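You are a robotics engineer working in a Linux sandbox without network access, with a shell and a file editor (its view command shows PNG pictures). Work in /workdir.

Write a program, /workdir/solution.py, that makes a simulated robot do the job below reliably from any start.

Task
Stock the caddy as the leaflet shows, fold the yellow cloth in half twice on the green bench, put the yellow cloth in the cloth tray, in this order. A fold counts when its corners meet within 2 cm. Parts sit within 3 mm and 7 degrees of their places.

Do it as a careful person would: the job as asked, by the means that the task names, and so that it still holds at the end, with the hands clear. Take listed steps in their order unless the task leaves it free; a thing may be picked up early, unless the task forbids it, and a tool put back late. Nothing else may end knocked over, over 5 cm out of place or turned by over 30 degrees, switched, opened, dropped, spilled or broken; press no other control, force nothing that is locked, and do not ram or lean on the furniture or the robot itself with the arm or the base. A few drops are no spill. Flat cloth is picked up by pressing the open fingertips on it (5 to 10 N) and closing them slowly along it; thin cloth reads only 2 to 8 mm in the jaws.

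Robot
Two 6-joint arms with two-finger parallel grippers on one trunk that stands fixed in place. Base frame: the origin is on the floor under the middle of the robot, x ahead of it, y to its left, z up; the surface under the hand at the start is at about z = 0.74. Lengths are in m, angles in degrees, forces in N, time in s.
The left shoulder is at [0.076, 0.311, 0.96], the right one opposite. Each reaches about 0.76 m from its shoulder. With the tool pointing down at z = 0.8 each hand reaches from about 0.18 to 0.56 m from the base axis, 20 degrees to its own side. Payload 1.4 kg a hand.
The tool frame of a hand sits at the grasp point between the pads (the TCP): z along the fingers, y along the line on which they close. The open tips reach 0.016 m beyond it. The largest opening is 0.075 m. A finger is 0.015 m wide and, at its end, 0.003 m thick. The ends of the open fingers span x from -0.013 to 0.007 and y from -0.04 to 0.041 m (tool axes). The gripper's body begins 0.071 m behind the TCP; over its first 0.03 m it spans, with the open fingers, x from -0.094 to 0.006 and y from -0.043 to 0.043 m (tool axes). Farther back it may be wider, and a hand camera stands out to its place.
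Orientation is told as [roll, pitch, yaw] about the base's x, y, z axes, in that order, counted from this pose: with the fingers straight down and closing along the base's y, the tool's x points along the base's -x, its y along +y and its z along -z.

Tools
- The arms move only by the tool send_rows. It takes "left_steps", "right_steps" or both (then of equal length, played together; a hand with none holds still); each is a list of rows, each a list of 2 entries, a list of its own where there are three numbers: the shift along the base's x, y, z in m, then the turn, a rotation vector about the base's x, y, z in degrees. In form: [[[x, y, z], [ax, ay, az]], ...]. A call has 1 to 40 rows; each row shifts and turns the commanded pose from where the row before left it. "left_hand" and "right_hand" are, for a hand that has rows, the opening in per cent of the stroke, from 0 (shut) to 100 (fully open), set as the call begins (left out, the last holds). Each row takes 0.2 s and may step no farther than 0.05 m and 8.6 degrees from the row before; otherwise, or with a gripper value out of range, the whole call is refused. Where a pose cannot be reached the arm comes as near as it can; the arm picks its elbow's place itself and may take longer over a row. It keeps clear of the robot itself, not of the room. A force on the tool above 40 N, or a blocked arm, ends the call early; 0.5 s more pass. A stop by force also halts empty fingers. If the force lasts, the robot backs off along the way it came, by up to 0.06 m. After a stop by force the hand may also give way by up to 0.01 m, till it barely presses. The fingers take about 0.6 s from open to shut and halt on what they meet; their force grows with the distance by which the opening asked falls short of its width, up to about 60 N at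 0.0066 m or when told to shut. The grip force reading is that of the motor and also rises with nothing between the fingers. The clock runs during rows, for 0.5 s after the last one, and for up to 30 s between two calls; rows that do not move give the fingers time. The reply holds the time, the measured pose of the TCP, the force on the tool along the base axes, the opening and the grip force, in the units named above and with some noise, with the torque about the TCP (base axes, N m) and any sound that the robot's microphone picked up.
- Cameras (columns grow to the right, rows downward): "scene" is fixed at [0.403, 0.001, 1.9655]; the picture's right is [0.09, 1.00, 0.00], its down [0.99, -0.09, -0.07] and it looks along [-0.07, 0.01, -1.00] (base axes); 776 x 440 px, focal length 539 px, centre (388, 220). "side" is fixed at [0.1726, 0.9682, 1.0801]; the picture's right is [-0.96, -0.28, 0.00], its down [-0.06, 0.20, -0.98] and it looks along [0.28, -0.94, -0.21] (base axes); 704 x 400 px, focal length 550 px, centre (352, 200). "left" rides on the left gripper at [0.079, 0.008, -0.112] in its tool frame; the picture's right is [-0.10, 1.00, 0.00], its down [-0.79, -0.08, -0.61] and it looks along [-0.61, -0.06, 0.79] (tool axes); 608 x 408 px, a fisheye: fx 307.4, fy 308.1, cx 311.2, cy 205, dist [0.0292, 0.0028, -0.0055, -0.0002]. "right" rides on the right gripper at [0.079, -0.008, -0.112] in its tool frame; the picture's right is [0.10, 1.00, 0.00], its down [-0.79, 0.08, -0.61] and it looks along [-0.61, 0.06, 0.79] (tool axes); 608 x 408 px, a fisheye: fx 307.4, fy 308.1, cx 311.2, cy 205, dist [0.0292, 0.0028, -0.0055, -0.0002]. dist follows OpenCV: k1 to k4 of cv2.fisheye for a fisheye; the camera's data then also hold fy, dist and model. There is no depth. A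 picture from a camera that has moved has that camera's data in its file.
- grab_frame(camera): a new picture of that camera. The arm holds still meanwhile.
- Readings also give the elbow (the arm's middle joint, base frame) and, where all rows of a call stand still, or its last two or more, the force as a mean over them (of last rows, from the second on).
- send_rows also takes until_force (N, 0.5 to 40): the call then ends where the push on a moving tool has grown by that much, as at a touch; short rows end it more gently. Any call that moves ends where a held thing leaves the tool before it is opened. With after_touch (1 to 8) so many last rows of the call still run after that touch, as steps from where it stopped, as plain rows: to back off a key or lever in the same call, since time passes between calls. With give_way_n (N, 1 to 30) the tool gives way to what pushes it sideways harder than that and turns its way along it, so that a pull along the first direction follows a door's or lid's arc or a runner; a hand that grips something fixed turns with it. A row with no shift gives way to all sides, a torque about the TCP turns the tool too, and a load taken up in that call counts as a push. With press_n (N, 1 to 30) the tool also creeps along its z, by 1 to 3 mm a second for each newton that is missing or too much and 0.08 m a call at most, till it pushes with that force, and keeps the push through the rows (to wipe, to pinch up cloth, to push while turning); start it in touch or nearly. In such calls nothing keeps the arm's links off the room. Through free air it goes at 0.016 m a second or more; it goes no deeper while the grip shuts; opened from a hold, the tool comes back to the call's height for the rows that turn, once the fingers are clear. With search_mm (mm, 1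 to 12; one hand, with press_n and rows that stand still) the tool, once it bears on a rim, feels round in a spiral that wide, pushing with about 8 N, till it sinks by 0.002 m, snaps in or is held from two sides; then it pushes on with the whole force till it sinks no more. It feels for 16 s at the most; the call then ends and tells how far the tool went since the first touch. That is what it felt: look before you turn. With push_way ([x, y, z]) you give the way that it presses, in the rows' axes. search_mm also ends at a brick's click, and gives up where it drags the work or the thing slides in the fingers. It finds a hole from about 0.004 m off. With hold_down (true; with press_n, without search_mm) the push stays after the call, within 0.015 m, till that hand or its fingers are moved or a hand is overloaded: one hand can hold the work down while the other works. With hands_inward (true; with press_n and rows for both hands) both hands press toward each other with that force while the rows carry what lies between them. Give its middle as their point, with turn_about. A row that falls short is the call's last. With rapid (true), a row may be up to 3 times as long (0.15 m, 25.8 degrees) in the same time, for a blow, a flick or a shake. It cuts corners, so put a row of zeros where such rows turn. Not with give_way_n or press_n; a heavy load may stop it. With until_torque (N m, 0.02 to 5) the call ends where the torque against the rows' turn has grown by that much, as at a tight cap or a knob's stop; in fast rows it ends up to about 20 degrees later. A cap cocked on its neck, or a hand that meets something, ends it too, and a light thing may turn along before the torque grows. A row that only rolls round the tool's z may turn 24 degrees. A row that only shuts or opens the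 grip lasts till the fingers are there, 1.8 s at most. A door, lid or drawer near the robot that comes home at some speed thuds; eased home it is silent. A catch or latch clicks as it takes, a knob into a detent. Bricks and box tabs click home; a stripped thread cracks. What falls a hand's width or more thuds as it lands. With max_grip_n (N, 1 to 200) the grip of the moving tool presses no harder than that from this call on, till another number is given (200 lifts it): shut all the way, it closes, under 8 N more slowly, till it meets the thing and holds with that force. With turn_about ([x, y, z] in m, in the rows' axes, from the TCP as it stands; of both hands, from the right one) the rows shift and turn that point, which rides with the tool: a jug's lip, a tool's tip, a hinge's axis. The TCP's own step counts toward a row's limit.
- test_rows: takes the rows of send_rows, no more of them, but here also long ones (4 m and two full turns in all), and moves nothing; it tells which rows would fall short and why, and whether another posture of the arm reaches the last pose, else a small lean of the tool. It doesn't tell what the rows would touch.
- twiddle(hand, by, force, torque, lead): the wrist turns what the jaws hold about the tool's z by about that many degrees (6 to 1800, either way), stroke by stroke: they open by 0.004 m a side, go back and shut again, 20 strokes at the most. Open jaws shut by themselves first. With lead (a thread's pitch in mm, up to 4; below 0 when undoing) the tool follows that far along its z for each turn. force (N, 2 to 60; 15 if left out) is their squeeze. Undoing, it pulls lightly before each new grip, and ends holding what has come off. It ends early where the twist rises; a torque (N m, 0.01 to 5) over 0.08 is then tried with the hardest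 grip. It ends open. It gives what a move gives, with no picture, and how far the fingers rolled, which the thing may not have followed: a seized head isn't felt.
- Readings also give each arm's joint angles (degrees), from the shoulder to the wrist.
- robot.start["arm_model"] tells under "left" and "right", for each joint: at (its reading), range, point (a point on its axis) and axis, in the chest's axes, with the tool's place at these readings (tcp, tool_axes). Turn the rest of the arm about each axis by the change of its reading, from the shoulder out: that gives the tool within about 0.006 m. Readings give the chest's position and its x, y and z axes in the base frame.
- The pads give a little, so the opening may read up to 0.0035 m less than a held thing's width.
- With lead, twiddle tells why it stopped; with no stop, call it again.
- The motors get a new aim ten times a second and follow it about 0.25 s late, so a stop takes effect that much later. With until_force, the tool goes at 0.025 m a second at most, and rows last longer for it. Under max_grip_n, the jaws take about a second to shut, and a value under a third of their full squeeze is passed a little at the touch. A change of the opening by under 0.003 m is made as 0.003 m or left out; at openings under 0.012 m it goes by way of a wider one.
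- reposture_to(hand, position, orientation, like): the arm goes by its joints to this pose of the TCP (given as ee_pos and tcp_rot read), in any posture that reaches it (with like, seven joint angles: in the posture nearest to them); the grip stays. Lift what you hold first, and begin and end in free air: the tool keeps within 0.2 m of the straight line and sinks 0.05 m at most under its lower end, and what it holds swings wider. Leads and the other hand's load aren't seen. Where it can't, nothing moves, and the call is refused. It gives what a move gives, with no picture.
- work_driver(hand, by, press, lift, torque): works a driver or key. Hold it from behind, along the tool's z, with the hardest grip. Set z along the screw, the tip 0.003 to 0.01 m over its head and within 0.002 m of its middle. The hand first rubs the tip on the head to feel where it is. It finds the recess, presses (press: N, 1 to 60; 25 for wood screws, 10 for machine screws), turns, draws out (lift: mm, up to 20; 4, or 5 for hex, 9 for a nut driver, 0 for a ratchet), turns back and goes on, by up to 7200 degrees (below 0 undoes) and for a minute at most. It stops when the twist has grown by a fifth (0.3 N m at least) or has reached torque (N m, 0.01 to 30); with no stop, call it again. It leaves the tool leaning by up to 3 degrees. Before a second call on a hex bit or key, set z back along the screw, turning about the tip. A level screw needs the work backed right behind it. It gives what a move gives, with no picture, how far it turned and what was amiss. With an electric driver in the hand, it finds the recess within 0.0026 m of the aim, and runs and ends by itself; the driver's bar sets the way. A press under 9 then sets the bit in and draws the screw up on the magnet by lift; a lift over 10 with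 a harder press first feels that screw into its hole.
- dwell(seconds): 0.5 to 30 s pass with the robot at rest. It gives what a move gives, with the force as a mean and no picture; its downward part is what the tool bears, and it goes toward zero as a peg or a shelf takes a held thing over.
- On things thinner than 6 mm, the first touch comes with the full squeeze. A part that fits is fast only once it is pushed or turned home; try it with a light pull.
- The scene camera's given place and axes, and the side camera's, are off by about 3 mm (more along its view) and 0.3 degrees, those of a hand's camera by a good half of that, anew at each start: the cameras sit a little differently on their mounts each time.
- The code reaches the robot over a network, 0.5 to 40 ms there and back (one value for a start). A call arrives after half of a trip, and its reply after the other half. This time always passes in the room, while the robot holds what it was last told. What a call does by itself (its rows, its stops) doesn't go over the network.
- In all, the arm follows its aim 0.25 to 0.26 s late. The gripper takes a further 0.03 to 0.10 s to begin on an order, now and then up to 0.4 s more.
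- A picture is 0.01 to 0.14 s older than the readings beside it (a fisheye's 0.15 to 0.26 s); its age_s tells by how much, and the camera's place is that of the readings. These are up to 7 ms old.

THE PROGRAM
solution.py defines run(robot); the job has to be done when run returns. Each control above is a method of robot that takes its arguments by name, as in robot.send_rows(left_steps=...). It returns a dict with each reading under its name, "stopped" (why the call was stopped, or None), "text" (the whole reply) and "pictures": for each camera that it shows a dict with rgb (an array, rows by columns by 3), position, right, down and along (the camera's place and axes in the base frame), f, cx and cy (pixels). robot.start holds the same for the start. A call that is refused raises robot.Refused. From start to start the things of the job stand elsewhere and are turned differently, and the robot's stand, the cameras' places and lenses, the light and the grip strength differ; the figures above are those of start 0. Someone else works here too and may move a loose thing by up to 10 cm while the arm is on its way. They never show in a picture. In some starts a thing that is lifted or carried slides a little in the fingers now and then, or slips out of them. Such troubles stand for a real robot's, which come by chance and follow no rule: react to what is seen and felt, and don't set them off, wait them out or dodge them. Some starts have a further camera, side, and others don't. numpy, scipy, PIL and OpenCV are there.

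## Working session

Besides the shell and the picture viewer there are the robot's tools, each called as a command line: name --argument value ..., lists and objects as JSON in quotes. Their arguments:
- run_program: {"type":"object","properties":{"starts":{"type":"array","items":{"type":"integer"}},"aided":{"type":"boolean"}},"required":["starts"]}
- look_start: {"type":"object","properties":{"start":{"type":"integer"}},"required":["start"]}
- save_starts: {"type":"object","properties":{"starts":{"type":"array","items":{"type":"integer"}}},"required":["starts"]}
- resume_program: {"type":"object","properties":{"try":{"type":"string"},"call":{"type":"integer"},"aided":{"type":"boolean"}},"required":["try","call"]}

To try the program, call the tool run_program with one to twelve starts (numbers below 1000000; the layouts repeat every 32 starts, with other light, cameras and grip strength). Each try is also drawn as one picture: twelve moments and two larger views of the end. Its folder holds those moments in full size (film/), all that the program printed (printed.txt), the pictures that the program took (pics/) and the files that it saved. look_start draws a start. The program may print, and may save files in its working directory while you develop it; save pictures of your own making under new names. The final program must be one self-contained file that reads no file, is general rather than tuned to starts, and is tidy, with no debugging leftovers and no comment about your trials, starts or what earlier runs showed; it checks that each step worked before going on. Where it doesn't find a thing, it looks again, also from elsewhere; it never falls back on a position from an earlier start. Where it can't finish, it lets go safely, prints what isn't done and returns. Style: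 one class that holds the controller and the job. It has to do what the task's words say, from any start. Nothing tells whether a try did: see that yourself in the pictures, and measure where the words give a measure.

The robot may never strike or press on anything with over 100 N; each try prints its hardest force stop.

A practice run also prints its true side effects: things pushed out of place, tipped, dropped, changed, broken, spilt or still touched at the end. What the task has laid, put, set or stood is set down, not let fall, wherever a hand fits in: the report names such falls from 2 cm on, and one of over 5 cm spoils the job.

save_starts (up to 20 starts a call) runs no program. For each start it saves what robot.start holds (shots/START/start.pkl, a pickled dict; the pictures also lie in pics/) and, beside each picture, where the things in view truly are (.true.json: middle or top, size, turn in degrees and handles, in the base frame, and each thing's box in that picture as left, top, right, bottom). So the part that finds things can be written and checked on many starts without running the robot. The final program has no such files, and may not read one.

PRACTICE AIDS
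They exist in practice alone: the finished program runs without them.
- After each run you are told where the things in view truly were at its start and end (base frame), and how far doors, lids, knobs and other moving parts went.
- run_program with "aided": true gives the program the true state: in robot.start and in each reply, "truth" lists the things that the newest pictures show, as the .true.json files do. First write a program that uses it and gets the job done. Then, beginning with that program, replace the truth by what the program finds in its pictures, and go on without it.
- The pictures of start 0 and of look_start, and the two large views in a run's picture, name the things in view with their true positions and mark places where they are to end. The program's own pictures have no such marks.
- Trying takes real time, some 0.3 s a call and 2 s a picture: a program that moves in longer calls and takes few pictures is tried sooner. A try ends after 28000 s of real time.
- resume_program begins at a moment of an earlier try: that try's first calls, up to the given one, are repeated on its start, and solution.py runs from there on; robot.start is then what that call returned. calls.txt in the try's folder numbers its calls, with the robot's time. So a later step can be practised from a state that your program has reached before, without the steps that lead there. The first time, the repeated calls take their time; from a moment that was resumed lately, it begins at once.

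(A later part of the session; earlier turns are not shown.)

```bash
cd /workdir; cat src/d_caddy.py; cat dev/dbg.py dev/x4.py dev/x2.py dev/mk.py dev/var.py dev/sm.sh dev/pv.py
```

```text
    # ---- finding the things

    def look_from_above(self):
        """Parks the arms and brings all that the scene camera shows up to date."""
        self.park(*HANDS)
        seen = self.look("scene")
        for name in KINDS:
            if name in self.things and name not in seen and self.things[name].parent is None:
                self.find(name, within=0.14) or self.find(name)
            elif name not in self.things:
                self.find(name)
            if name == "tray" and self.leaflet is None:
                self.leaflet = find_leaflet(self.view, self.bodies())
                mask_out(self.view, [] if self.leaflet is None else [self.leaflet])
        self.overview = self.view

    def search_for(self, name):
        """Finds a thing that is not where it was: from above, then with a hand from several sides."""
        hand = "right" if name == "tray" else "left"
        last = self.frame(name)[:3, 3] if name in self.things else None
        if name in ITEMS:
            self.things.pop(name, None)
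        if not self.children(hand):
            self.look_from_above()
            if name in self.view.seen or name in ITEMS and self.find(name, lying=True):
                return
        places = [] if last is None else [(last, 0.0), (last, 0.35), (last, -0.35)]
        places += [(SHOULDER[hand] + reach * heading_vector(angle * DEG), 0.0)
                   for reach in (0.3, 0.5) for angle in (30, 0, -20 if hand == "right" else -30)]
        for place, side in places:
            if name in self.peer(hand, place, side) or self.find(name) or name in ITEMS and self.find(name, lying=True):
                return
        raise RuntimeError(f"the {name} is nowhere to be seen")

    def confirm(self, hand, name):
        """Looks with a hand. True if the thing is where it was thought, False if it had to be found anew."""
        lying = not self.upright(name)
        if name in self.look(hand):
            quality = self.view.seen[name].quality
            return name not in ITEMS or quality > 0.7 or not self.find(name, 0.015, lying, better_than=quality + 0.1)
        if not self.find(name, 0.14, lying):
            self.search_for(name)
        return False

    def upright(self, name):
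        return self.frame(name)[2, 2] > 0.9

    # ---- choosing how to hold an item

    def socket(self, name):
        return self.frame("caddy") @ pose(np.r_[ITEMS[name].socket, FLOOR] * MM)

    @staticmethod
    def width(name, grasp):
        """An item's width between the fingers, which grasp it at this pose in its own frame."""
        kind = ITEMS[name]
        return 2 * (kind.half.max() if kind.round else abs(grasp[:2, 1]) @ kind.half)

    def best_placing(self, name, seat, grasp, obstacles):
        """The least strain with which a grasp sets an item on a seat, and the item's turn about its axis for that."""
        spins = [pose(rotation=rot_z(angle * DEG)) for angle in range(0, 360, 10 if ITEMS[name].round else 180)]
        strains = [strain_of("left", seat @ spin @ grasp, self.width(name, grasp) + 8 * MM, obstacles) for spin in spins]
        return min(strains), spins[np.argmin(strains)]

    @staticmethod
    def grasps(name, upright):
        """Groups of grasps in an item's frame, which hold it alike but for its symmetry, each with its strain."""
        kind = ITEMS[name]
        for hold, (tilt, back) in itertools.product(kind.holds, UPRIGHT_GRASPS if upright else LYING_GRASPS):
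            for headings in [np.arange(0, 360, 10)] if kind.round else [(0, 180), (90, 270)]:
                group = [pose((hold * UP - back * np.sign(tilt) * heading_vector(heading * DEG)) * MM,
                              leaning(heading * DEG, tilt * DEG)) for heading in headings]
                if hand_distance(apply(inv(group[0]), kind.points), STROKE).min() > 2 * MM:
                    yield group, (((tilt - 12) / 35) ** 2 if upright else (back / 8) ** 2) + abs(hold - kind.holds[0]) / 8

    def plan(self, name, start, seat):
        """The least strain with which an item goes from start to seat in one grasp, and that grasp."""
        obstacles = self.obstacles(name)
        best = Bag(strain=np.inf, grasp=None, seat=seat)
        for group, strain in self.grasps(name, min(start[2, 2], seat[2, 2]) > 0.9):
            if strain < best.strain:
                strain += self.best_placing(name, seat, group[0], obstacles)[0]
            if strain < best.strain:
                opening = self.width(name, group[0]) + 16 * MM
                strains = [strain + strain_of("left", start @ grasp, opening, obstacles) for grasp in group]
                if min(strains) < best.strain:
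                    best.strain, best.grasp = min(strains), group[np.argmin(strains)]
        return best

    def free_spots(self, name):
        """A few places on the bench, apart from each other, where the left hand has room to set an item down."""
        places = lattice(np.arange(0.2, 0.7, 0.02), np.arange(-0.2, 0.7, 0.02))
        room = np.minimum(room_map(self.overview, "bench")(places) + 0.025, 0.1)
        room = np.minimum(room, cKDTree(self.obstacles(name)[:, :2]).query(places)[0])
        reach = norm(places - SHOULDER["left"][:2], axis=1)
        merit = np.where((room > 0.055) & (places[:, 0] > 0.25) & (reach < 0.5), room - 0.3 * abs(reach - 0.36), -1)
        spots = []
        while len(spots) < 3 and merit.max() > -1:
            spots.append(np.r_[places[merit.argmax()], 0])
            merit[norm(places - spots[-1][:2], axis=1) < 0.1] = -1
        return spots

    def stopovers(self, name, lying=False):
        """Poses on the bench, each with the strain that it takes to get the item from there into its socket."""
        options = []
        for spot in self.free_spots(name):
            standing = [shifted(frame, spot) for frame in resting(ITEMS[name], False)[::4]]
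            standing = [(seat, self.plan(name, seat, self.socket(name)).strain) for seat in standing]
            if lying:
                seat, strain = min(standing, key=lambda option: option[1])
                laid = [shifted(frame, spot) for frame in resting(ITEMS[name], True)[::3]]
                standing = [(frame, strain + self.plan(name, frame, seat).strain) for frame in laid]
            options += [option for option in standing if option[1] < np.inf]
        return options

    def route(self, name):
        """The next move of an item: into its socket if that is easy, else to a stopover on the bench."""
        start = self.frame(name)
        direct = self.plan(name, start, self.socket(name))
        moves = [(direct.strain, Bag(grasp=direct.grasp, seat=None))] if self.upright(name) else []
        for lying in (False,) if self.upright(name) else (False, True):
            if min((strain for strain, _ in moves), default=np.inf) > (8 if self.upright(name) else 30):
                for seat, onward in self.stopovers(name, lying):
                    move = self.plan(name, start, seat)
                    moves.append((move.strain + onward + 4, move))
        strain, move = min(moves, key=lambda option: option[0], default=(np.inf, None))
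        if strain == np.inf:
            raise RuntimeError(f"there is no way to take hold of the {name}")
        return move

    # ---- stocking the caddy

    def held(self, name):
        """The left tool's pose in the frame of an item."""
        return inv(self.frame(name)) @ self.frame("left")

    def pick(self, name, grasp):
        """Takes an item off the bench. False if it has moved meanwhile, so that the grasp must be chosen anew."""
        def goal(height):
            return shifted(self.frame(name) @ grasp, height * UP)

        width, planned = self.width(name, grasp), goal(0)
        self.grip({"left": width + 16 * MM})
        self.travel({"left": goal(0.075)})
        for height in (0.04, 0.0):
            if not self.confirm("left", name) or norm(goal(0)[:3, 3] - planned[:3, 3]) > 0.012:
                return False
            self.move({"left": goal(height)}, pace=0.015)
        for _ in range(3):
            if name not in self.look("left"):
                raise RuntimeError(f"the {name} is not between the fingers")
            if norm(goal(0)[:3, 3] - self.frame("left")[:3, 3]) < 3.5 * MM:
                break
            self.move({"left": goal(0)})
        self.grip({"left": 0}, force=ITEMS[name].squeeze, rows=5)
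        if not 0.7 * width - 2 * MM < self.arms["left"].gap < width + 5 * MM:
            raise RuntimeError(f"the fingers did not close on the {name}")
        self.attach(name, "left")
        closing = self.held(name)[:3, 1]
        self.things[name].local[1, 3] -= apply(inv(self.held(name)), self.held(name)[2, 3] * UP)[1]
        self.loosen(name, np.diag(np.square([0.5 * MM] * 3 + [1.5 * DEG] * 2 + [2 * DEG * (not ITEMS[name].round)]))
                    + np.outer(*[np.r_[closing * 2 * MM, 0, 0, 0]] * 2))
        self.look("left")
        self.move({"left": shifted(self.frame("left"), 0.03 * UP)}, pace=0.015)
        self.check_hold(name)
        return True

    def check_hold(self, name):
        """Looks with the left hand, makes sure that it still holds the item, and gives the names of the things seen."""
        for _ in range(2):
            seen = self.look("left")
            if name in seen and self.arms["left"].gap > ITEMS[name].half.min():
                return seen
        raise RuntimeError(f"the {name} has slipped")

    def let_go(self, name, parent, seat):
        """Opens the fingers from an item that rests on a seat, and draws them up."""
        self.grip({"left": self.width(name, self.held(name)) + 8 * MM}, rows=3)
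        self.enter(name, parent, seat, resting_doubt(seat, (0.7 if parent else 3) * MM, 1 * DEG))
        self.move({"left": shifted(self.frame("left"), 0.06 * UP)}, pace=0.015)
        if name not in self.look("left") and name not in self.look("left"):
            raise RuntimeError(f"the {name} did not stay where it was put")

    def set_down(self, name, seat=None):
        """Sets the held item on the bench, by default where it is easiest to carry on from."""
        options = [(seat, 0)] if seat is not None else self.stopovers(name) or self.stopovers(name, lying=True)
        placings = [(*self.best_placing(name, seat, self.held(name), self.obstacles()), seat, onward)
                    for seat, onward in options]
        strain, spin, seat, _ = min(placings, key=lambda placing: placing[0] + placing[3], default=[np.inf] * 4)
        if strain == np.inf:
            raise RuntimeError(f"there is no room to set the {name} down")
        self.travel({"left": shifted(seat @ spin, 0.03 * UP) @ self.held(name)})
        for height in (0.008, -0.002):
            self.check_hold(name)
            self.move({"left": shifted(seat @ spin, height * UP) @ self.held(name)}, pace=0.008)
        self.check_hold(name)
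        self.let_go(name, None, shifted(seat @ spin, (self.frame(name) - seat)[:3, 3] * (1, 1, 0)))

    def insert(self, name):
        """Puts the held item into its socket, or on the bench if the socket cannot be reached with this hold."""
        def lower(height, pace):
            self.move({"left": shifted(self.socket(name) @ spin, height * UP) @ self.held(name)}, pace=pace)
            if "caddy" not in self.check_hold(name) and "caddy" not in self.check_hold(name):
                raise RuntimeError("the caddy has been moved")
            return apply(inv(self.socket(name)), self.frame(name)[:3, 3])

        depth = (RIM - FLOOR) * MM
        strain, spin = self.best_placing(name, self.socket(name), self.held(name), self.obstacles())
        if strain == np.inf:
            return self.set_down(name)
        self.travel({"left": shifted(self.socket(name) @ spin, (depth + 0.03) * UP) @ self.held(name)})
        if not self.confirm("left", "caddy"):
            return
        for _ in range(8):
            if norm(lower(depth + 0.005, 0.012)[:2]) < 4 * MM and lower(depth - 0.009, 0.006)[2] < depth - 0.005:
                break
            lower(depth + 0.015, 0.012)
        else:
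            raise RuntimeError(f"the {name} does not enter its socket")
        if not any(lower(-push, 0.008)[2] < 2.5 * MM for push in (0.002, 0.005, 0.008)):
            raise RuntimeError(f"the {name} does not reach the bottom of its socket")
        self.let_go(name, "caddy", self.socket(name) @ spin)

    def stocked(self, name):
        return name in self.things and self.things[name].parent == "caddy"

    def regain(self, name):
        """After a setback: lifts the hand clear, and finds out whether it still holds the item or where that is."""
        holding = self.children("left") and self.arms["left"].gap > ITEMS[name].half.min()
        if not holding:
            self.grip({"left": min(self.arms["left"].gap + 12 * MM, STROKE)})
        self.move({"left": shifted(self.frame("left"), 0.035 * UP)}, pace=0.015)
        if holding:
            return
        self.enter(name, "caddy", self.socket(name), resting_doubt(self.socket(name), 0.7 * MM, 1 * DEG))
        self.peer("left", self.socket(name)[:3, 3])
        if not convincing(self.view.seen.get(name), 0.5):
            self.search_for(name)

    def stock(self, name):
        """Brings an item into its socket from wherever it is."""
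        upset = False
        for _ in range(8):
            try:
                if upset:
                    upset = False
                    self.regain(name)
                if name not in self.things:
                    self.search_for(name)
                if self.stocked(name):
                    return True
                if self.children("left"):
                    self.insert(name)
                    continue
                move = self.route(name)
                if self.pick(name, move.grasp) and move.seat is not None:
                    self.set_down(name, move.seat)
            except RuntimeError as trouble:
                print(f"{name}: {trouble}")
                upset = True
        return self.stocked(name) and not upset

    def stock_caddy(self):
        """Stocks the caddy in the leaflet's steps. Within a step the far sockets come first, which leaves most room."""
        self.look_from_above()
        for name in KINDS:
            if name not in self.things:
                self.search_for(name)
        for side in (0.3, -0.3):
            self.peer("left", self.frame("caddy")[:3, 3], side)
        for step in LEAFLET_STEPS:
            for name in sorted(step, key=lambda name: -norm(self.socket(name)[:2, 3] - SHOULDER["left"][:2])):
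                if not self.stock(name):
                    raise RuntimeError(f"the {name} is not in the caddy")


import pickle,time,traceback
np.set_printoptions(precision=1,suppress=True,linewidth=220)
TN={'caddy':'caddy','tray':'cloth tray','tissue pack':'blue tissue pack','dropper bottle':'dropper bottle','air blower':'red air blower','finger cot jar':'finger cot jar','swab tube':'swab tube','inspection torch':'purple inspection torch'}
LOG=[]
_print=print
def note(*a): LOG.append(' '.join(map(str,a)))
def print(*a,**k): note('PRINT',*a);_print(*[str(x)[:150] for x in a])
class Tap:
    def __init__(s,robot): s.r=robot;s.start=robot.start;s.Refused=robot.Refused;s.log=[('start',{},robot.start)];s.truth={};s.time=0;s.n=0
    def __getattr__(s,k):
        def f(**kw):
            r=getattr(s.r,k)(**kw);s.log.append((k,kw,r));s.time=r.get('time',s.time);s.n+=1
            for t in r.get('truth') or []:
                if t['name']!='cloth tray' or 'top' in t: s.truth[t['name']]=t
            if k!='test_rows':
                ex=[l for l in r['text'].split('\n') if k!='grab_frame' and (not l.startswith(('left_','right_','chest','time','left joints','right joints')))]
                if ex or r['stopped']: note('    TEXT',k,r['stopped'],ex)
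            return r
        return f
class Dbg(Job):
    def say(s,*a): note('[%d %.0f]'%(s.robot.n,s.robot.time),*a)
    def measure(s,camera,name,extra=None):
        f=Job.measure(s,camera,name,extra)
        if f is not None: s.notes.append('%s%s %.2f/%.2f/%.1f'%(name[:3],'' if name in s.view.seen else '!',f.edges,f.quality,f.surprise))
        return f
    notes=[]
    def look(s,camera):
        s.notes=[];t=time.time();r=Job.look(s,camera);s.say('look',camera,'%.1fs'%(time.time()-t),'; '.join(s.notes))
        s.robot.log.append(('state',dict(camera=camera,eye=s.eye(camera),frames={n:s.frame(n) for n in [*HANDS,*s.things]},seen=r,leaflet=s.leaflet,gap={h:s.arms[h].gap for h in HANDS},parents={n:t.parent for n,t in s.things.items()}),None));return r
    def find(s,name,*a,**k):
        s.notes=[];r=Job.find(s,name,*a,**k);s.say('find',name,a,k,r,s.frame(name)[:3,3]*1000 if r else '',s.notes);return r
    def follow(s,paths,**kw):
        Job.follow(s,paths,**kw)
        if VERBOSE: s.say('  move',*['%s %s err %s'%(h,s.frame(h)[:3,3]*1000,(s.frame(h)[:3,3]-forward(h,p[-1])[:3,3])*1000) for h,p in paths.items()])
    def terr(s,n):
        t=s.robot.truth.get(TN[n])
        if t is None: return None
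        return (apply(s.frame(n),KINDS[n].height/2*UP)-t.get('centre',t.get('top')))*1000
VERBOSE=False
def run(robot):
    tap=Tap(robot);j=Dbg(tap)
    try: experiment(j)
    except Exception as e: note(traceback.format_exc());_print('EXC',repr(e)[:200])
    finally: pickle.dump(tap.log,open('log.pkl','wb'));open('log.txt','w').write('\n'.join(LOG)+'\n')
def cl(j,tag,*cams):
    if tag not in('start','FOLD1','FOLD2','TRAY','survey','apex','pressed'):
        for c in (*cams[:1],*(['scene'] if tag in('laid','over') else [])): j.robot.grab_frame(camera=c)
    t=j.robot.truth.get('yellow cloth');c=np.array(t['own_corners'])*1000
    j.say('CLOTH',tag,c.round().astype(int).tolist(),'top',t.get('top_z'),'open',t.get('lies_open'))
    r=lambda v:v.round().astype(int).tolist()
    if tag=='FOLD1': print(tag,(c[0]-c[3]).round(),(c[1]-c[2]).round())
    if tag in('FOLD2','TRAY'): print(tag,[r(x-c.mean(0)) for x in c],round(max(norm(a-b) for a in c for b in c)))
    return c
Dbg.cl=cl
VAR={}
def experiment(j):
    for h in HANDS: j.take_aim(h)
    j.look_from_above()
    c=cl(j,'start');V=VAR[min(VAR,key=lambda k:norm(j.scene_pose[:3,3]-k))];P.update(V);note('VAR',V)
    for side in (.3,-.4): j.peer('left',j.frame('caddy')[:3,3],side)
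    j.fold_once()
    j.fold_twice();j.stow_cloth()
    j.look_from_above();cl(j,'TRAY')
def wrapm(name):
    f=getattr(Job,name)
    def g(s,*a,**k):
        t=time.time()
        try: r=f(s,*a,**k)
        except RuntimeError as e: s.say('<<',name,a[:1],'FAILED',e);raise
        if name=='route': s.say('== route',a[0],'tilt %.0f'%(np.arccos(-r.grasp[2,2])/DEG),None if r.seat is None else r.seat[:3,3]*1000,'%.1fs'%(time.time()-t))
        else: s.say('<<',name,a[:1],r,'gap %.1f'%(1000*s.arms['left'].gap))
        return r
    setattr(Dbg,name,g)
for n in ('route','pick','insert','set_down','regain','search_for','let_go'): wrapm(n)
_ch=Dbg.check_hold
def ch(s,n):
    r=_ch(s,n);e=apply(inv(s.socket(n)),s.frame(n)[:3,3])*1000
    if norm(e)<60: s.say('     at',n,e,'tip %.1f'%(np.arccos(min(1,s.frame(n)[2,2]))/DEG),'F',s.arms['left'].force)
    return r
Dbg.check_hold=ch
def experiment(j):
    for h in HANDS: j.take_aim(h)
    j.stock_caddy()
    j.look_from_above()
    print('STOCKED',sum(n in j.view.seen and j.stocked(n) for n in ITEMS))
A=dict();B=dict(sweep=((.05,-.002,.025),(.05,-.004,.02),0),low=(.009,.015,.012));C=dict(stretch=((.003,.006),(0,0)),rel=(.008,.012,.03),off=(.06,.07))
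h=dict(w=(.045,.055,.05),t=(.002,.0055,.006))
V={7:{**A,**h},39:B,29:C,61:A,3:{**B,**h},35:A,26:{**C,**h},58:B,10:A,42:{**C},19:{**A,**h},51:{**B,**h}}
print(V)
import sys,geo,numpy as np
V=eval(sys.argv[1]);out={}
for i,v in V.items(): out[tuple(float(x) for x in geo.load(i)['pictures']['scene']['position'])]=v
open('v_.py','w').write('VAR='+repr(out)+'\n')
#!/bin/bash
r=$1; pat=$2; shift; shift
for s in "$@"; do echo == $s; grep -E "PRINT \{|$pat" /workdir/runs/0${r}_start$s/log.txt | sed 's/CLOTH //; s/, /,/g; s/ open .*//; s/  */ /g' | cut -c1-125; done
from ov import *
o=eval('dict(%s)'%(sys.argv[2] if len(sys.argv)>2 else ''));ims=[];W=o.get('w',324)
for run,ms in eval(sys.argv[1]):
    n=0;tr=None
    for k,kw,r in load(run):
        if k not in('state','start'): n+=1
        if k=='grab_frame' and (ms(n,kw['camera']) if callable(ms) else n in ms):
            p=r['pictures'][kw['camera']];im=p['rgb']
            if kw['camera'] in('scene','side'):
                c=[t for t in r.get('truth') or [] if t['name']=='yellow cloth'];c=np.array(c[0]['centre']) if c else np.array([.42,-.08,.74])
                u=geo.proj(p,c);s=o.get('s',.3)*p['f']/norm(c-p['position']);M=np.array([[W/2/s,0,W/2-u[0]*W/2/s],[0,W/2/s,W*.336-u[1]*W/2/s]])
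                im=cv2.warpAffine(im,M,(W,int(W*.671)),flags=cv2.INTER_CUBIC)
            else:
                if 'crop' in o: x=o['crop'];im=im[x[1]:x[3],x[0]:x[2]]
                im=cv2.resize(im,(W,int(W*.671)),interpolation=cv2.INTER_AREA)
            im=np.ascontiguousarray((255*(im/255.)**.8).astype(np.uint8));cv2.putText(im,'%s %d %s'%(run,n,kw['camera'][:2]),(3,14),0,.45,(255,255,255),1);ims.append(im)
geo.save(geo.grid(ims[:o.get('n',24)],1300//W),'a');print(len(ims))
```

```bash
cd /workdir; cat dev/e_cloth_mid.txt
```

```text
    # ---- the cloth
    # A fold's frame lies on the bench in the middle of the fold, with its y along the fold. The cloth is pinched on
    # the fold and lifted, so that both halves hang and their corners meet; then it is laid down, trailing behind.
    # Corners are listed anticlockwise; the fold is to cut the first side, on the right, and the third in halves.

    @staticmethod
    def fold_frame(start, end):
        return pose((start + end) / 2, rot_z(bearing(end - start) - np.pi / 2))

    @staticmethod
    def fold_ends(corners):
        return corners[:2].mean(0), corners[2:].mean(0)

    @staticmethod
    def pinch_grasp(along, heading, tilt):
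        """A tool's pose in a fold's frame, with the fingertips on the fold."""
        return pose((0, along, 0), leaning(heading * DEG, tilt * DEG)) @ pose(-TIP)

    @staticmethod
    def laying(end, way, hang=HANG, trail=TRAIL):
        """A fold's poses from hanging to lying at end, with the cloth trailing toward way times its x."""
        return [end @ pose((way * trail * share, 0, P["low"] + (hang - P["low"]) * share)) for share in np.linspace(1, 0, 9)]

    def bench_cost(self):
        """A function that tells how badly the cloth would lie on a rectangle, given by a frame and its spans."""
        floor, things = room_map(self.overview, "bench", "yellow"), cKDTree(self.obstacles()[:, :2])

        def cost(frame, xs, ys):
            points = apply(frame, lattice(np.linspace(*xs, 9), np.linspace(*ys, 11), [0]))
            room = min(floor(points).min() + 0.01, things.query(points[:, :2])[0].min())
            return (max(0.015 - room, 0) / 0.007) ** 2

        return cost

    def plan_lay(self, fold, choices, ends, opening):
        """The easiest way to pinch a fold, with one of the choices of grasps for each hand, and lay it down.

        ends lists (cost, way, poses of the fold as it is laid), cheapest first.
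        """
        obstacles, best = self.obstacles(), Bag(strain=np.inf)
        choices = {hand: [(cost + strain_of(hand, shifted(fold, 6 * MM * UP) @ grasp, opening, obstacles), grasp)
                          for cost, grasp in options] for hand, options in choices.items()}
        least = sum(min(cost for cost, _ in options) for options in choices.values())
        for strain, way, path in ends:
            if strain + least >= best.strain:
                break
            grasps = {}
            for hand, options in choices.items():
                strains = [cost + sum(strain_of(hand, frame @ grasp, 0.02, obstacles) for frame in path[::4]) / 3
                           if cost < np.inf else cost for cost, grasp in options]
                strain, grasps[hand] = strain + min(strains), options[np.argmin(strains)][1]
            if strain < best.strain:
                best = Bag(strain=strain, fold=fold, grasps=grasps, path=path, way=way)
        return best

    def plan_fold(self, corners, cost):
        """The easiest way to fold the cloth where it lies, and lay it down near by."""
        right, left = self.fold_ends(corners)
        fold, width, ends = self.fold_frame(right, left), norm(left - right), []
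        stage = int(width < 0.75 * SHEET)
        for way, back, aside in itertools.product((1, -1), np.arange(0.03, 0.16, 0.03), np.arange(-0.04, 0.05, 0.02)):
            end = fold @ pose((-way * back, aside, 0))
            astray = norm(apply(end, (way * SHEET / 4, 0, 0))[:2] - ((0.43, -0.04), (0.4, -0.08))[stage])
            room = cost(end, (-way * 0.01, way * (TRAIL - 0.01)), (-width / 2, width / 2))
            ends.append((room + (astray / 0.08) ** 2, way, self.laying(end, way)))
        tilts = ((15, 22, 30, 38), (P["tilt"],))[stage]
        choices = {hand: [(((tilt - tilts[0]) / 20) ** 2, self.pinch_grasp(side * (width / 2 - P["inset"][stage]), -side * 90, tilt))
                          for tilt in tilts] for hand, side in zip(HANDS, (1, -1))}
        plan = self.plan_lay(fold, choices, sorted(ends, key=lambda option: option[0])[:12], 0.06)
        plan.stage = stage
        return plan

    def survey_cloth(self):
        """The corners of the cloth, anticlockwise from the near right one, as seen from above."""
        for _ in range(3):
            self.look_from_above()
            patch = cloth_patch(self.view)
            if patch is not None:
                return corners_of(patch)
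        raise RuntimeError("the cloth is nowhere to be seen")

    def sight_cloth(self, hand, corners, band=0.02):
        """Corrects the corners of the cloth, or of a part of it, by a hand's picture."""
        self.look(hand)
        mask_out(self.view, [apply(frame, lattice(*np.c_[-kind.half, kind.half], (0, kind.height))) for kind, frame in self.bodies()])
        patch = cloth_patch(self.view)
        if patch is None:
            raise RuntimeError("the cloth has been moved")
        corners, seen = fit_corners(patch.rim[patch.free], corners, band)
        if not seen[1] or not seen[3]:
            raise RuntimeError("the cloth has been moved")
        return corners

    def press(self, goals, force):
        self.move({hand: shifted(goal, 0.008 * UP) for hand, goal in goals.items()}, pace=0.015)
        self.move(goals, pace=0.006, push=(-force * UP, TIP), settle=2)

    def rise(self, hands, height=0.07):
        self.move({hand: shifted(self.frame(hand), height * UP) for hand in hands}, pace=0.02)

    def plan_slide(self, corners, cost):
        """The best way to draw and turn the cloth to where both hands can fold it, as a hand and its poses."""
        right, left = self.fold_ends(corners)
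        start, width, options = self.fold_frame(right, left), norm(left - right), []
        yaw, spans = bearing(start[:, 0]), ((-SHEET / 2, SHEET / 2), (-width / 2, width / 2))
        spins = {-yaw, -yaw + np.pi * np.sign(yaw) * (abs(yaw) > 1), 0.0 if abs(yaw) < 0.5 else -yaw}
        for dx, dy, spin in itertools.product(np.arange(-0.16, 0.09, 0.02), np.arange(-0.1, 0.13, 0.02), spins):
            end = shifted(start, (dx, dy, 0)) @ pose(rotation=rot_z(spin))
            room = cost(end, *spans) + 0.3 * cost(blend(start, end, 0.6), *spans) + (np.hypot(dx, dy) / 0.12) ** 2
            options.append((room + (norm(end[:2, 3] - (0.42, -0.02)) / 0.1) ** 2, room, end))
        obstacles, best = self.obstacles(), Bag(strain=np.inf)
        for _, strain, end in sorted(options, key=lambda option: option[0])[:14]:
            moved = apply(end @ inv(start), corners)
            strain += self.plan_fold(moved if end[0, 0] > 0 else np.roll(moved, 2, 0), cost).strain
            backs = (0.1, 0.05) if width > 0.75 * SHEET else (0,)
            for hand, back, heading, tilt in itertools.product(HANDS, backs, range(0, 360, 45), (0, 10, 20, 30)):
                if strain < best.strain:
                    grasp = pose((-back, 0, 0)) @ self.pinch_grasp(0, heading, tilt)
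                    tools = [blend(start, end, share) @ grasp for share in np.linspace(0, 1, 9)]
                    total = strain + tilt / 30 + (backs[0] - back) * 10 + 0.3 * sum(
                        strain_of(hand, shifted(tool, 6 * MM * UP), STROKE, obstacles) for tool in tools[::4])
                    if total < best.strain:
                        best = Bag(strain=total, hand=hand, tools=tools)
        return best

    def slide_cloth(self, slide):
        self.grip({slide.hand: 0.07})
        self.travel({slide.hand: shifted(slide.tools[0], 0.03 * UP)})
        self.press({slide.hand: slide.tools[0]}, P["ft"])
        self.follow({slide.hand: [inverse(slide.hand, tool) for tool in slide.tools[1:]]}, pace=0.012,
                    push=(-P["ft"] * UP, TIP), pushing=True)
        self.rise([slide.hand])

    def pinch_fold(self, plan, corners):
        """Pinches the cloth at both ends of the fold. Each hand aims by the corners of the part next to it.

        On closing, both ends of that part must come in alike.
        """
        def goal(hand):
            right, left = self.fold_ends(parts[hand])
            along = (norm(left - right) / 2 - P["inset"][plan.stage]) * (1 if hand == "left" else -1)
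            grasp = plan.grasps[hand]
            return self.fold_frame(right, left) @ pose((plan.way * P["bias"][plan.stage], along, 0) - apply(grasp, TIP)) @ grasp

        def ends(hand, corners):
            corners = self.sight_cloth(hand, corners)
            return abs(apply(inv(self.frame(hand)), (corners[[1, 3]] + corners[[2, 0]]) / 2)[:, 1])

        opening = P["op"][plan.stage]
        inner = [corner + 0.09 * unit(other - corner) for corner, other in zip(corners, corners[::-1])]
        parts = {"left": np.array([*inner[3:1:-1], *corners[2:]]), "right": np.array([*corners[:2], *inner[1::-1]])}
        self.grip(dict.fromkeys(HANDS, opening))
        self.travel({hand: shifted(goal(hand), (0, side * 0.015, 0.07)) for hand, side in zip(HANDS, (1, -1))})
        for attempt in range(3):
            for hand in HANDS:
                parts[hand] = self.sight_cloth(hand, parts[hand], 0.03)
            self.press({hand: goal(hand) for hand in HANDS}, P["f"][plan.stage])
            before = {hand: ends(hand, parts[hand]) for hand in HANDS}
            self.grip(dict.fromkeys(HANDS, 0), force=6, rows=12)
            soft = {hand: self.arms[hand].gap for hand in parts}
            self.grip(dict.fromkeys(HANDS, 0))
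            good = True
            for hand, part in parts.items():
                come = before[hand] - ends(hand, part + 0.4 * opening * unit(part[1] - part[0]) * np.c_[[1, -1, -1, 1]])
                self.say("PINCH", hand, before[hand] * 1000, come * 1000, "soft %.1f firm %.1f" % (soft[hand] * 1000, self.arms[hand].gap * 1000), self.arms[hand].force)
                good &= abs(come[0] - come[1]) < 0.014 and come.sum() > 0.6 * opening and self.arms[hand].gap > 1.6 * MM
            self.cl("pinched")
            if good or plan.stage:
                return
            self.grip(dict.fromkeys(HANDS, opening), rows=4)
            self.rise(HANDS)
        raise RuntimeError("the fingers do not get hold of the cloth")

    def carry(self, frames, grasps, **options):
        self.follow({hand: [inverse(hand, frame @ grasp) for frame in frames] for hand, grasp in grasps.items()}, **options)

    def hang_and_lay(self, plan):
        """Lifts the pinched fold until the cloth hangs, lays it down as planned and lets go."""
        right, left = (apply(self.frame(hand), TIP) * (1, 1, 0) + TABLE * UP for hand in HANDS[::-1])
        fold, half = self.fold_frame(right, left), SHEET / (2, 4)[plan.stage] - P["inset"][plan.stage]
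        slack, taut = ({hand: shifted(plan.grasps[hand], (0, side * (half + stretch), 0) - apply(plan.grasps[hand], TIP))
                        for hand, side in zip(HANDS, (1, -1))} for stretch in (0, P["stretch"][plan.stage]))
        top = shifted(fold, (plan.path[0][2, 3] - TABLE) * UP)
        self.carry([shifted(fold, 0.015 * UP)], taut, pace=0.008)
        self.carry([blend(fold, top, share) for share in np.linspace(0.25, 1, 6)], taut, pace=0.025)
        self.cl("lifted", *HANDS)
        self.carry([blend(top, plan.path[0], share) for share in np.linspace(0.125, 1, 8)], taut, pace=0.025, settle=3)
        self.carry(plan.path, taut, pace=0.015)
        self.carry(plan.path[-1:], slack, pace=0.01)
        self.cl("laid", *HANDS)
        self.grip(dict.fromkeys(HANDS, 0.025), rows=3)
        self.rise(HANDS, 0.08)

    def fold(self):
        """Folds the cloth in half across its length, after sliding it to where that can be done."""
        for attempt in range(4):
            corners, cost = self.survey_cloth(), self.bench_cost()
            self.cl("survey")
            if norm(corners[0] - corners[1]) < 0.75 * norm(corners[1] - corners[2]):
                corners = np.roll(corners, 1, 0)
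            plan = self.plan_fold(corners, cost)
            right, left = self.fold_ends(corners)
            here = plan.strain + cost(plan.fold if plan.strain < np.inf else np.eye(4), (-0.1, 0.1), np.array((-0.5, 0.5)) * norm(left - right))
            self.say("HERE", plan.strain, here)
            if here < 9 + 3 * attempt:
                break
            slide = self.plan_slide(corners, cost)
            if slide.strain > here - 2:
                break
            self.say("SLIDE", slide.strain, slide.hand, slide.tools[0][:3, 3] * 1000, slide.tools[-1][:3, 3] * 1000)
            self.slide_cloth(slide)
        if plan.strain == np.inf:
            raise RuntimeError("there is no room to fold the cloth")
        self.say("PLAN", plan.strain, plan.path[-1][:3, 3] * 1000, plan.way)
        self.pinch_fold(plan, corners)
        self.hang_and_lay(plan)
        return plan

    def stow_cloth(self, spot):
        """spot is where, from the cloth's middle, it is to be pinched."""
        corners = self.survey_cloth()
        middle, out = corners.mean(0), spot - corners.mean(0)
        marks = np.r_[corners, (corners + np.roll(corners, 1, 0)) / 2]
        which = norm(marks - spot, axis=1).argmin()

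        def pinch_frame(corners):
            mark = np.r_[corners, (corners + np.roll(corners, 1, 0)) / 2][which]
            return pose(mark, rot_z(bearing(mark - corners.mean(0)))) @ pose((-P["r"], 0, 0))

        half = norm(marks[which] - middle)
        length, ends = 2 * half - P["r"], []
        for quarter in range(4):
            end = self.frame("tray") @ pose(4 * MM * UP, rot_z((quarter + 0.5 * (which < 4)) * np.pi / 2)) @ pose((half - P["r"] + 0.005, 0, 0))
            ends.append((0, -1, self.laying(end, -1, length + 0.012, length + P["over"] - 0.01)))
        choices = [((tilt / 20) ** 2, self.pinch_grasp(0, heading + P["close"], tilt)) for heading in (0, 180) for tilt in (0, 10, 20, 30)]
        plan = self.plan_lay(pinch_frame(corners), {"right": choices}, ends, P["op3"])
        if plan.strain == np.inf:
            raise RuntimeError("there is no way to the tray")
        grasp = plan.grasps["right"]
        self.say("PLAN3", plan.strain, plan.path[-1][:3, 3] * 1000, "heading %.0f tilt %.0f" % (bearing(-grasp[:, 0]) / DEG, np.arccos(-grasp[2, 2]) / DEG))
        self.grip({"right": P["op3"]})
        self.travel({"right": shifted(plan.fold, 0.08 * UP) @ grasp})
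        self.look("right")
        patch = cloth_patch(self.view)
        fold = pinch_frame(fit_corners(patch.rim[patch.free], corners, 0.02)[0])
        self.press({"right": fold @ grasp}, P["f3"])
        self.cl("pressed", "right")
        self.grip({"right": 0}, force=6, rows=12)
        soft = self.arms["right"].gap
        self.grip({"right": 0})
        self.say("PINCH3", soft * 1000, self.arms["right"].gap * 1000)
        self.cl("pinched", "right")
        lift = self.laying(fold, -1, length + 0.05, length / 2)[::-1]
        self.carry(lift, plan.grasps, pace=0.015)
        self.cl("lifted", "right")
        first, last = (inverse("right", frame @ grasp) for frame in (lift[-1], shifted(plan.path[0], 0.035 * UP)))
        self.follow({"right": list(np.linspace(first, last, 12)[1:])}, pace=0.025, settle=3)
        self.cl("over", "right")
        self.carry(plan.path, plan.grasps, pace=0.015)
        self.cl("laid", "right")
        self.grip({"right": P["op3"]}, rows=3)
        self.rise(["right"], 0.08)
```

```bash
cd /workdir; ls runs | sed 's/_start.*//' | uniq -c; ls runs | grep -E "^01[4-7]"; for d in runs/016* runs/017*; do echo == $d; grep -E "CLOTH|PINCH|PLAN|SLIDE|PRINT" $d/log.txt | sed 's/, /,/g; s/ open .*//; s/  */ /g' | cut -c1-150; done | head -150; grep -n "^P = \|^HANG\|^TRAIL" -A2 runs/017_start8/solution.py
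```

```text
      1 003
      1 004
      1 005
      1 006
      1 007
      1 008
      1 009
      1 010
      1 011
      4 012
     12 013
      6 014
      4 015
     10 016
     12 017
     12 019
     12 020
     12 021
     12 022
     12 023
      1 024
      1 025
      1 026
     12 027
014_start0
014_start11
014_start14
014_start30
014_start4
014_start8
015_start0
015_start14
015_start4
015_start8
016_start0
016_start10
016_start11
016_start14
016_start17
016_start29
016_start30
016_start4
016_start5
016_start8
017_start0
017_start1
017_start11
017_start12
017_start14
017_start20
017_start29
017_start30
017_start4
017_start5
017_start8
017_start9
== runs/016_start0
[4 8] CLOTH start [[257,2,741],[287,-293,741],[579,-248,741],[553,18,741]] top 0.765
PRINT {'op': 0.04,'stretch': 0.01}
[20 44] PLAN1 4.672705933676088 [ 474.5 -103.3 740. ] -1
[32 68] PINCH left [146.3 151.2] [136.1 134.2] soft 2.9 firm 2.9 [-3.5 2.7 12.5]
[33 68] PINCH right [149.7 147.8] [135.9 133.3] soft 2.9 firm 1.9 [-1.1 -0.5 13.6]
[34 68] CLOTH pinched [[274,4,741],[309,-294,741],[565,-265,741],[532,31,741]] top 0.762
[39 73] CLOTH lifted [[402,14,767],[429,-277,768],[445,-277,769],[406,11,768]] top 0.917
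[45 83] CLOTH laid [[329,34,741],[356,-263,741],[363,-263,741],[336,34,741]] top 0.759
[50 96] CLOTH FOLD1 [[329,34,741],[355,-263,741],[363,-263,741],[336,34,741]] top 0.755
PRINT F1 [-7,0] [-8,0]
[50 96] PLAN2 0.5604948200783506 ['right'] [389.1 -48.8 740. ] 1
[59 112] PINCH right [152.7 152.3] [124.9 133.7] soft 12.5 firm 2.6 [ 1.2 1.6 14.2]
[60 112] CLOTH pinched [[339,21,741],[392,-247,741],[397,-251,741],[344,23,741]] top 0.784
[64 118] CLOTH lifted [[376,-102,785],[395,-126,785],[402,-117,771],[390,-98,776]] top 0.963
[69 127] CLOTH laid [[368,-170,741],[390,-195,741],[400,-199,741],[388,-189,741]] top 0.786
[73 135] CLOTH FOLD2 [[371,-177,741],[395,-202,741],[406,-206,741],[393,-196,741]] top 0.779
PRINT FOLD2 [[-20,18],[4,-7],[15,-11],[2,-1]] 45
[73 135] PLAN3 1.22503615832251 [ 464.1 -373.9 743.6]
[80 145] CLOTH pressed [[371,-177,741],[395,-202,741],[406,-206,741],[393,-196,741]] top 0.781
[82 150] PINCH3 22.3 4.1000000000000005
[84 150] CLOTH pinched [[361,-168,741],[378,-192,742],[388,-199,741],[380,-188,741]] top 0.783
[88 155] CLOTH lifted [[343,-66,803],[338,-96,814],[340,-96,809],[346,-69,796]] top 0.967
[93 167] CLOTH laid [[367,-426,745],[348,-445,745],[347,-437,745],[359,-447,745]] top 0.79
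[97 174] CLOTH TRAY [[363,-435,745],[345,-452,746],[344,-447,745],[356,-456,745]] top 0.788
PRINT TRAY [[11,12],[-7,-4],[-8,0],[4,-8]] 25
== runs/016_start10
[4 8] CLOTH start [[459,70,741],[449,-226,741],[744,-221,741],[754,46,741]] top 0.765
PRINT {'bias': -0.01,'shift': 1}
[27 66] CLOTH slid [[351,89,741],[351,-209,741],[643,-202,741],[647,80,741]] top 0.759
[27 66] PLAN1 4.511920699013774 [531.5 -43.2 740. ] -1
[39 90] PINCH left [159.7 153. ] [141.1 138.6] soft 6.6 firm 2.4 [-2. 0. 11.9]
[40 90] PINCH right [161.4 160.8] [145. 144.3] soft 11.5 firm 2.4 [-0.6 -0.2 13.3]
[41 90] CLOTH pinched [[366,88,741],[371,-211,741],[630,-209,741],[627,90,741]] top 0.764
[46 96] CLOTH lifted [[484,90,764],[494,-207,758],[501,-205,759],[498,85,763]] top 0.911
[52 106] CLOTH laid [[392,110,743],[389,-190,743],[395,-189,741],[398,108,741]] top 0.759
[57 121] CLOTH FOLD1 [[393,112,743],[379,-184,743],[385,-184,741],[399,110,741]] top 0.751
PRINT F1 [-6,2] [-6,0]
[57 121] PLAN2 1.0793438148441672 ['right'] [423.8 -9.2 740. ] 1
[66 138] PINCH right [157. 155.] [140.4 138.5] soft 10.9 firm 4.2 [ 1.4 0.3 11.2]
[67 138] CLOTH pinched [[404,100,743],[391,-179,743],[397,-178,741],[408,98,741]] top 0.769
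[71 143] CLOTH lifted [[419,-27,782],[431,-52,778],[441,-43,774],[437,-33,774]] top 0.946
[76 153] CLOTH laid [[333,-115,741],[344,-142,743],[349,-143,742],[348,-141,741]] top 0.771
[80 167] CLOTH FOLD2 [[333,-117,741],[344,-143,743],[349,-144,742],[349,-142,741]] top 0.765
PRINT FOLD2 [[-11,20],[0,-6],[5,-8],[5,-6]] 31
== runs/016_start11
[4 6] CLOTH start [[244,96,741],[198,-196,741],[492,-227,741],[535,37,741]] top 0.765
PRINT {'op': 0.06,'op2': 0.06,'shift': 1}
[20 43] PLAN1 2.832536001693291 [457.9 -46.1 740. ] -1
[31 65] PINCH left [147.8 150.8] [123.4 123.1] soft 3.8 firm 3.0 [-1.3 1.1 11.9]
[32 65] PINCH right [151.1 147. ] [125.9 118.6] soft 8.0 firm 3.0 [-2.4 -0.9 14.6]
[33 65] CLOTH pinched [[273,91,741],[233,-206,741],[464,-235,741],[506,57,741]] top 0.77
[38 71] CLOTH lifted [[387,69,787],[344,-219,791],[353,-219,788],[390,72,789]] top 0.925
[44 81] CLOTH laid [[363,111,743],[329,-184,742],[337,-182,741],[370,112,741]] top 0.765
[49 95] CLOTH FOLD1 [[364,108,743],[327,-186,742],[335,-183,741],[371,109,741]] top 0.772
PRINT F1 [-7,-1] [-8,-3]
[49 95] PLAN2 1.0443519169208708 ['right'] [413.7 -15.5 740. ] 1
[58 113] PINCH right [155. 151.5] [134.7 125.4] soft 13.7 firm 8.0 [-0.1 -0.6 12.3]
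[59 113] CLOTH pinched [[356,78,743],[329,-165,742],[337,-165,741],[363,80,741]] top 0.772
[63 119] CLOTH lifted [[378,-35,798],[386,-51,782],[388,-40,768],[381,-37,795]] top 0.948
[68 128] CLOTH laid [[364,-73,741],[361,-149,742],[372,-161,741],[377,-84,741]] top 0.782
[72 138] CLOTH FOLD2 [[364,-73,741],[361,-150,742],[372,-161,741],[377,-84,741]] top 0.782
PRINT FOLD2 [[-4,44],[-8,-33],[4,-44],[8,33]] 88
[72 138] PLAN3 1.5419474760479916 [ 435.9 -281.6 743.7]
[79 149] CLOTH pressed [[364,-73,741],[361,-150,742],[372,-161,741],[377,-84,741]] top 0.782
[81 153] PINCH3 13.299999999999999 3.8
[83 153] CLOTH pinched [[365,-69,741],[361,-146,742],[371,-157,741],[378,-81,741]] top 0.781
[87 158] CLOTH lifted [[369,12,812],[377,-28,792],[379,-28,777],[367,0,812]] top 0.955
[92 170] CLOTH laid [[392,-332,745],[409,-421,747],[412,-433,745],[407,-337,745]] top 0.788
[96 176] CLOTH TRAY [[393,-341,745],[411,-431,747],[414,-443,745],[408,-344,745]] top 0.785
PRINT TRAY [[-14,49],[4,-41],[8,-53],[2,46]] 104
== runs/016_start14
[4 8] CLOTH start [[257,55,741],[256,-241,741],[551,-227,741],[553,40,741]] top 0.765
PRINT {'op': 0.05,'stretch': 0.02,'f': 10}
[20 46] PLAN1 4.215393469852039 [462.1 -71.7 740. ] -1
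[32 68] PINCH left [151.1 152.3] [138.1 137.7] soft 14.8 firm 2.8 [-3.6 2.6 13.2]
[33 68] PINCH right [153. 147.1] [143.5 126.2] soft 15.3 firm 6.3 [-2.3 -1.1 16.8]
[34 68] CLOTH pinched [[276,55,741],[282,-244,741],[536,-244,741],[535,54,741]] top 0.764
[45 83] PINCH left [144.6 150.9] [120.4 134.6] soft 17.8 firm 2.7 [-2.4 1.6 14.6]
[46 83] PINCH right [150.5 148.7] [122.8 126.5] soft 17.9 firm 2.4 [ 0.1 0. 15.3]
[47 83] CLOTH pinched [[277,49,741],[295,-250,741],[535,-240,741],[524,59,741]] top 0.761
[58 98] PINCH left [144.3 145.6] [123.1 121.4] soft 11.1 firm 3.4 [-2.5 1.7 14.4]
[59 98] PINCH right [139. 134.2] [130.2 107.8] soft 3.1 firm 2.4 [-1.3 -0.5 16.2]
[60 98] CLOTH pinched [[290,48,741],[311,-250,741],[542,-239,741],[526,60,741]] top 0.765
== runs/016_start17
[4 6] CLOTH start [[294,-4,741],[312,-300,743],[597,-263,766],[590,-7,741]] top 0.77
PRINT {'f': 5}
[19 42] PLAN1 8.575746533172268 [ 482.5 -105. 740. ] -1
[31 66] PINCH left [154.6 152.4] [137.6 137.1] soft 7.7 firm 2.2 [ 1.1 -1. 11.1]
[32 66] PINCH right [150.7 140.3] [131.4 120.7] soft 2.4 firm 2.0 [-1.8 0. 9.5]
[33 66] CLOTH pinched [[310,-7,741],[333,-290,766],[574,-258,772],[571,-2,741]] top 0.772
[44 81] PINCH left [147.7 155. ] [135.6 136.7] soft 2.4 firm 2.4 [-2.6 2.7 10.4]
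[45 81] PINCH right [147.5 140.2] [131.1 121.5] soft 2.6 firm 2.6 [-2. 1.5 11.3]
[46 81] CLOTH pinched [[312,-9,741],[340,-285,769],[582,-257,771],[573,3,741]] top 0.776
[51 87] CLOTH lifted [[447,-19,773],[454,-303,818],[540,-264,810],[447,-10,774]] top 0.936
[57 97] CLOTH laid [[348,24,741],[371,-273,741],[433,-240,741],[358,19,741]] top 0.779
[62 110] CLOTH FOLD1 [[347,25,741],[365,-272,741],[431,-242,741],[358,19,741]] top 0.775
PRINT F1 [-11,6] [-66,-30]
[62 110] PLAN2 0.6156776940234421 ['right'] [390.6 -63.5 740. ] 1
[71 126] PINCH right [158.2 154.7] [138.8 127.7] soft 7.9 firm 2.2 [-1.3 0.4 12.1]
[72 126] CLOTH pinched [[331,-11,741],[361,-250,741],[423,-238,741],[342,-14,741]] top 0.786
[81 140] PINCH right [147.4 148.2] [129.2 137.9] soft 12.1 firm 8.4 [-1.9 -0.8 8.9]
[82 140] CLOTH pinched [[336,-6,741],[374,-256,741],[430,-245,741],[347,-11,741]] top 0.778
[86 145] CLOTH lifted [[396,-90,785],[408,-151,789],[492,-147,742],[426,-72,741]] top 0.943
[91 154] CLOTH laid [[387,-187,741],[296,-179,741],[459,-189,746],[413,-151,741]] top 0.81
[95 166] CLOTH FOLD2 [[387,-189,741],[292,-180,741],[460,-190,745],[413,-151,741]] top 0.809
PRINT FOLD2 [[-1,-12],[-96,-2],[72,-12],[25,26]] 168
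[95 166] PLAN3 2.6843423790660714 [ 554.5 -378.8 744.4]
[102 176] CLOTH pressed [[387,-189,741],[291,-180,741],[460,-189,745],[413,-151,741]] top 0.807
[104 182] PINCH3 8.8 2.6
[106 182] CLOTH pinched [[387,-183,741],[288,-164,741],[460,-189,745],[414,-149,741]] top 0.807
[110 187] CLOTH lifted [[375,-101,780],[379,-68,770],[475,-96,817],[467,-92,770]] top 0.952
[115 197] CLOTH laid [[421,-332,750],[437,-330,745],[485,-440,745],[474,-394,745]] top 0.796
[119 204] CLOTH TRAY [[419,-331,748],[437,-330,745],[485,-440,745],[473,-394,745]] top 0.794
PRINT TRAY [[-34,43],[-16,44],[32,-66],[20,-20]] 127
== runs/016_start29
[4 8] CLOTH start [[256,60,741],[303,-232,741],[592,-171,741],[551,93,741]] top 0.765
PRINT {'inset': 0.03,'roll': 24,'shift': 1}
[19 40] PLAN1 4.433543498895071 [442. -18.9 740. ] -1
[31 62] PINCH left [154.1 146.6] [136.9 133. ] soft 7.6 firm 2.2 [-1.8 0.6 9.6]
[32 62] PINCH right [149.5 147. ] [134.5 134.5] soft 2.4 firm 2.0 [-3.2 -0.1 10.2]
[33 62] CLOTH pinched [[274,66,741],[318,-230,741],[575,-191,741],[528,103,741]] top 0.765
[38 68] CLOTH lifted [[395,82,771],[437,-210,771],[450,-207,771],[409,81,771]] top 0.919
[44 78] CLOTH laid [[300,111,741],[339,-186,741],[347,-183,741],[313,115,741]] top 0.764
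[48 90] CLOTH FOLD1 [[300,111,741],[338,-186,741],[346,-183,741],[313,114,741]] top 0.762
PRINT F1 [-13,-3] [-8,-3]
[48 90] PLAN2 1.3051023483157065 ['right'] [ 366.7 -180.3 740. ] -1
[57 107] PINCH right [149.8 155.7] [134.9 132. ] soft 4.8 firm 4.8 [ 1.7 0. 10.6]
[58 107] CLOTH pinched [[304,88,741],[345,-173,741],[353,-172,741],[318,100,742]] top 0.785
[62 113] CLOTH lifted [[392,-12,786],[399,-36,786],[423,-30,776],[436,-10,771]] top 0.975
[67 122] CLOTH laid [[300,-53,741],[319,-71,741],[337,-43,741],[345,-24,742]] top 0.795
[71 130] CLOTH FOLD2 [[300,-51,741],[319,-71,741],[337,-43,741],[346,-23,742]] top 0.787
PRINT FOLD2 [[-26,-4],[-6,-24],[12,4],[20,24]] 55
[71 130] PLAN3 3.7672136487465155 [ 554.8 -439.9 744.2]
[78 139] CLOTH pressed [[300,-51,741],[319,-71,741],[337,-43,741],[346,-23,742]] top 0.786
[80 143] PINCH3 9.6 3.2
[82 143] CLOTH pinched [[297,-54,741],[317,-74,743],[333,-44,741],[342,-24,742]] top 0.797
[86 148] CLOTH lifted [[321,-167,813],[344,-173,808],[353,-158,800],[366,-153,793]] top 0.985
[91 156] CLOTH laid [[457,-355,745],[492,-356,745],[498,-337,745],[503,-319,747]] top 0.806
[95 163] CLOTH TRAY [[454,-338,745],[490,-345,746],[497,-326,745],[503,-307,748]] top 0.798
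PRINT TRAY [[-32,-9],[4,-16],[11,3],[17,22]] 58
== runs/016_start30
[4 7] CLOTH start [[261,47,741],[305,-246,741],[595,-187,741],[556,77,741]] top 0.765
PRINT {'op': 0.04,'op2': 0.035,'f': 10,'shift': 1}
[20 43] PLAN1 3.725092160947832 [458.7 -72.3 740. ] -1
[32 65] PINCH left [152.1 146.6] [137.4 134.6] soft 7.0 firm 2.2 [-3. 1.5 12.7]
[33 65] PINCH right [149. 148.2] [135.8 134.5] soft 3.3 firm 3.3 [ 0.9 0.6 15. ]
[34 65] CLOTH pinched [[277,50,741],[325,-245,741],[580,-206,741],[535,89,741]] top 0.762
[39 71] CLOTH lifted [[402,67,772],[443,-225,768],[452,-221,769],[404,64,771]] top 0.919
[45 81] CLOTH laid [[310,54,742],[355,-241,742],[362,-238,741],[319,57,741]] top 0.765
744:P = dict(op=(0.045, 0.045), f=(7, 7), stretch=(0.015, 0.008), low=0.008, bias=(0.003, 0.003), inset=(0.014, 0.014), roll=0,
745-         tilt=35, ft=5, at="free", r=0.065, close=0, op3=0.04, f3=7, over=0.02)
746-STILL = [[0.0] * 3] * 2
```

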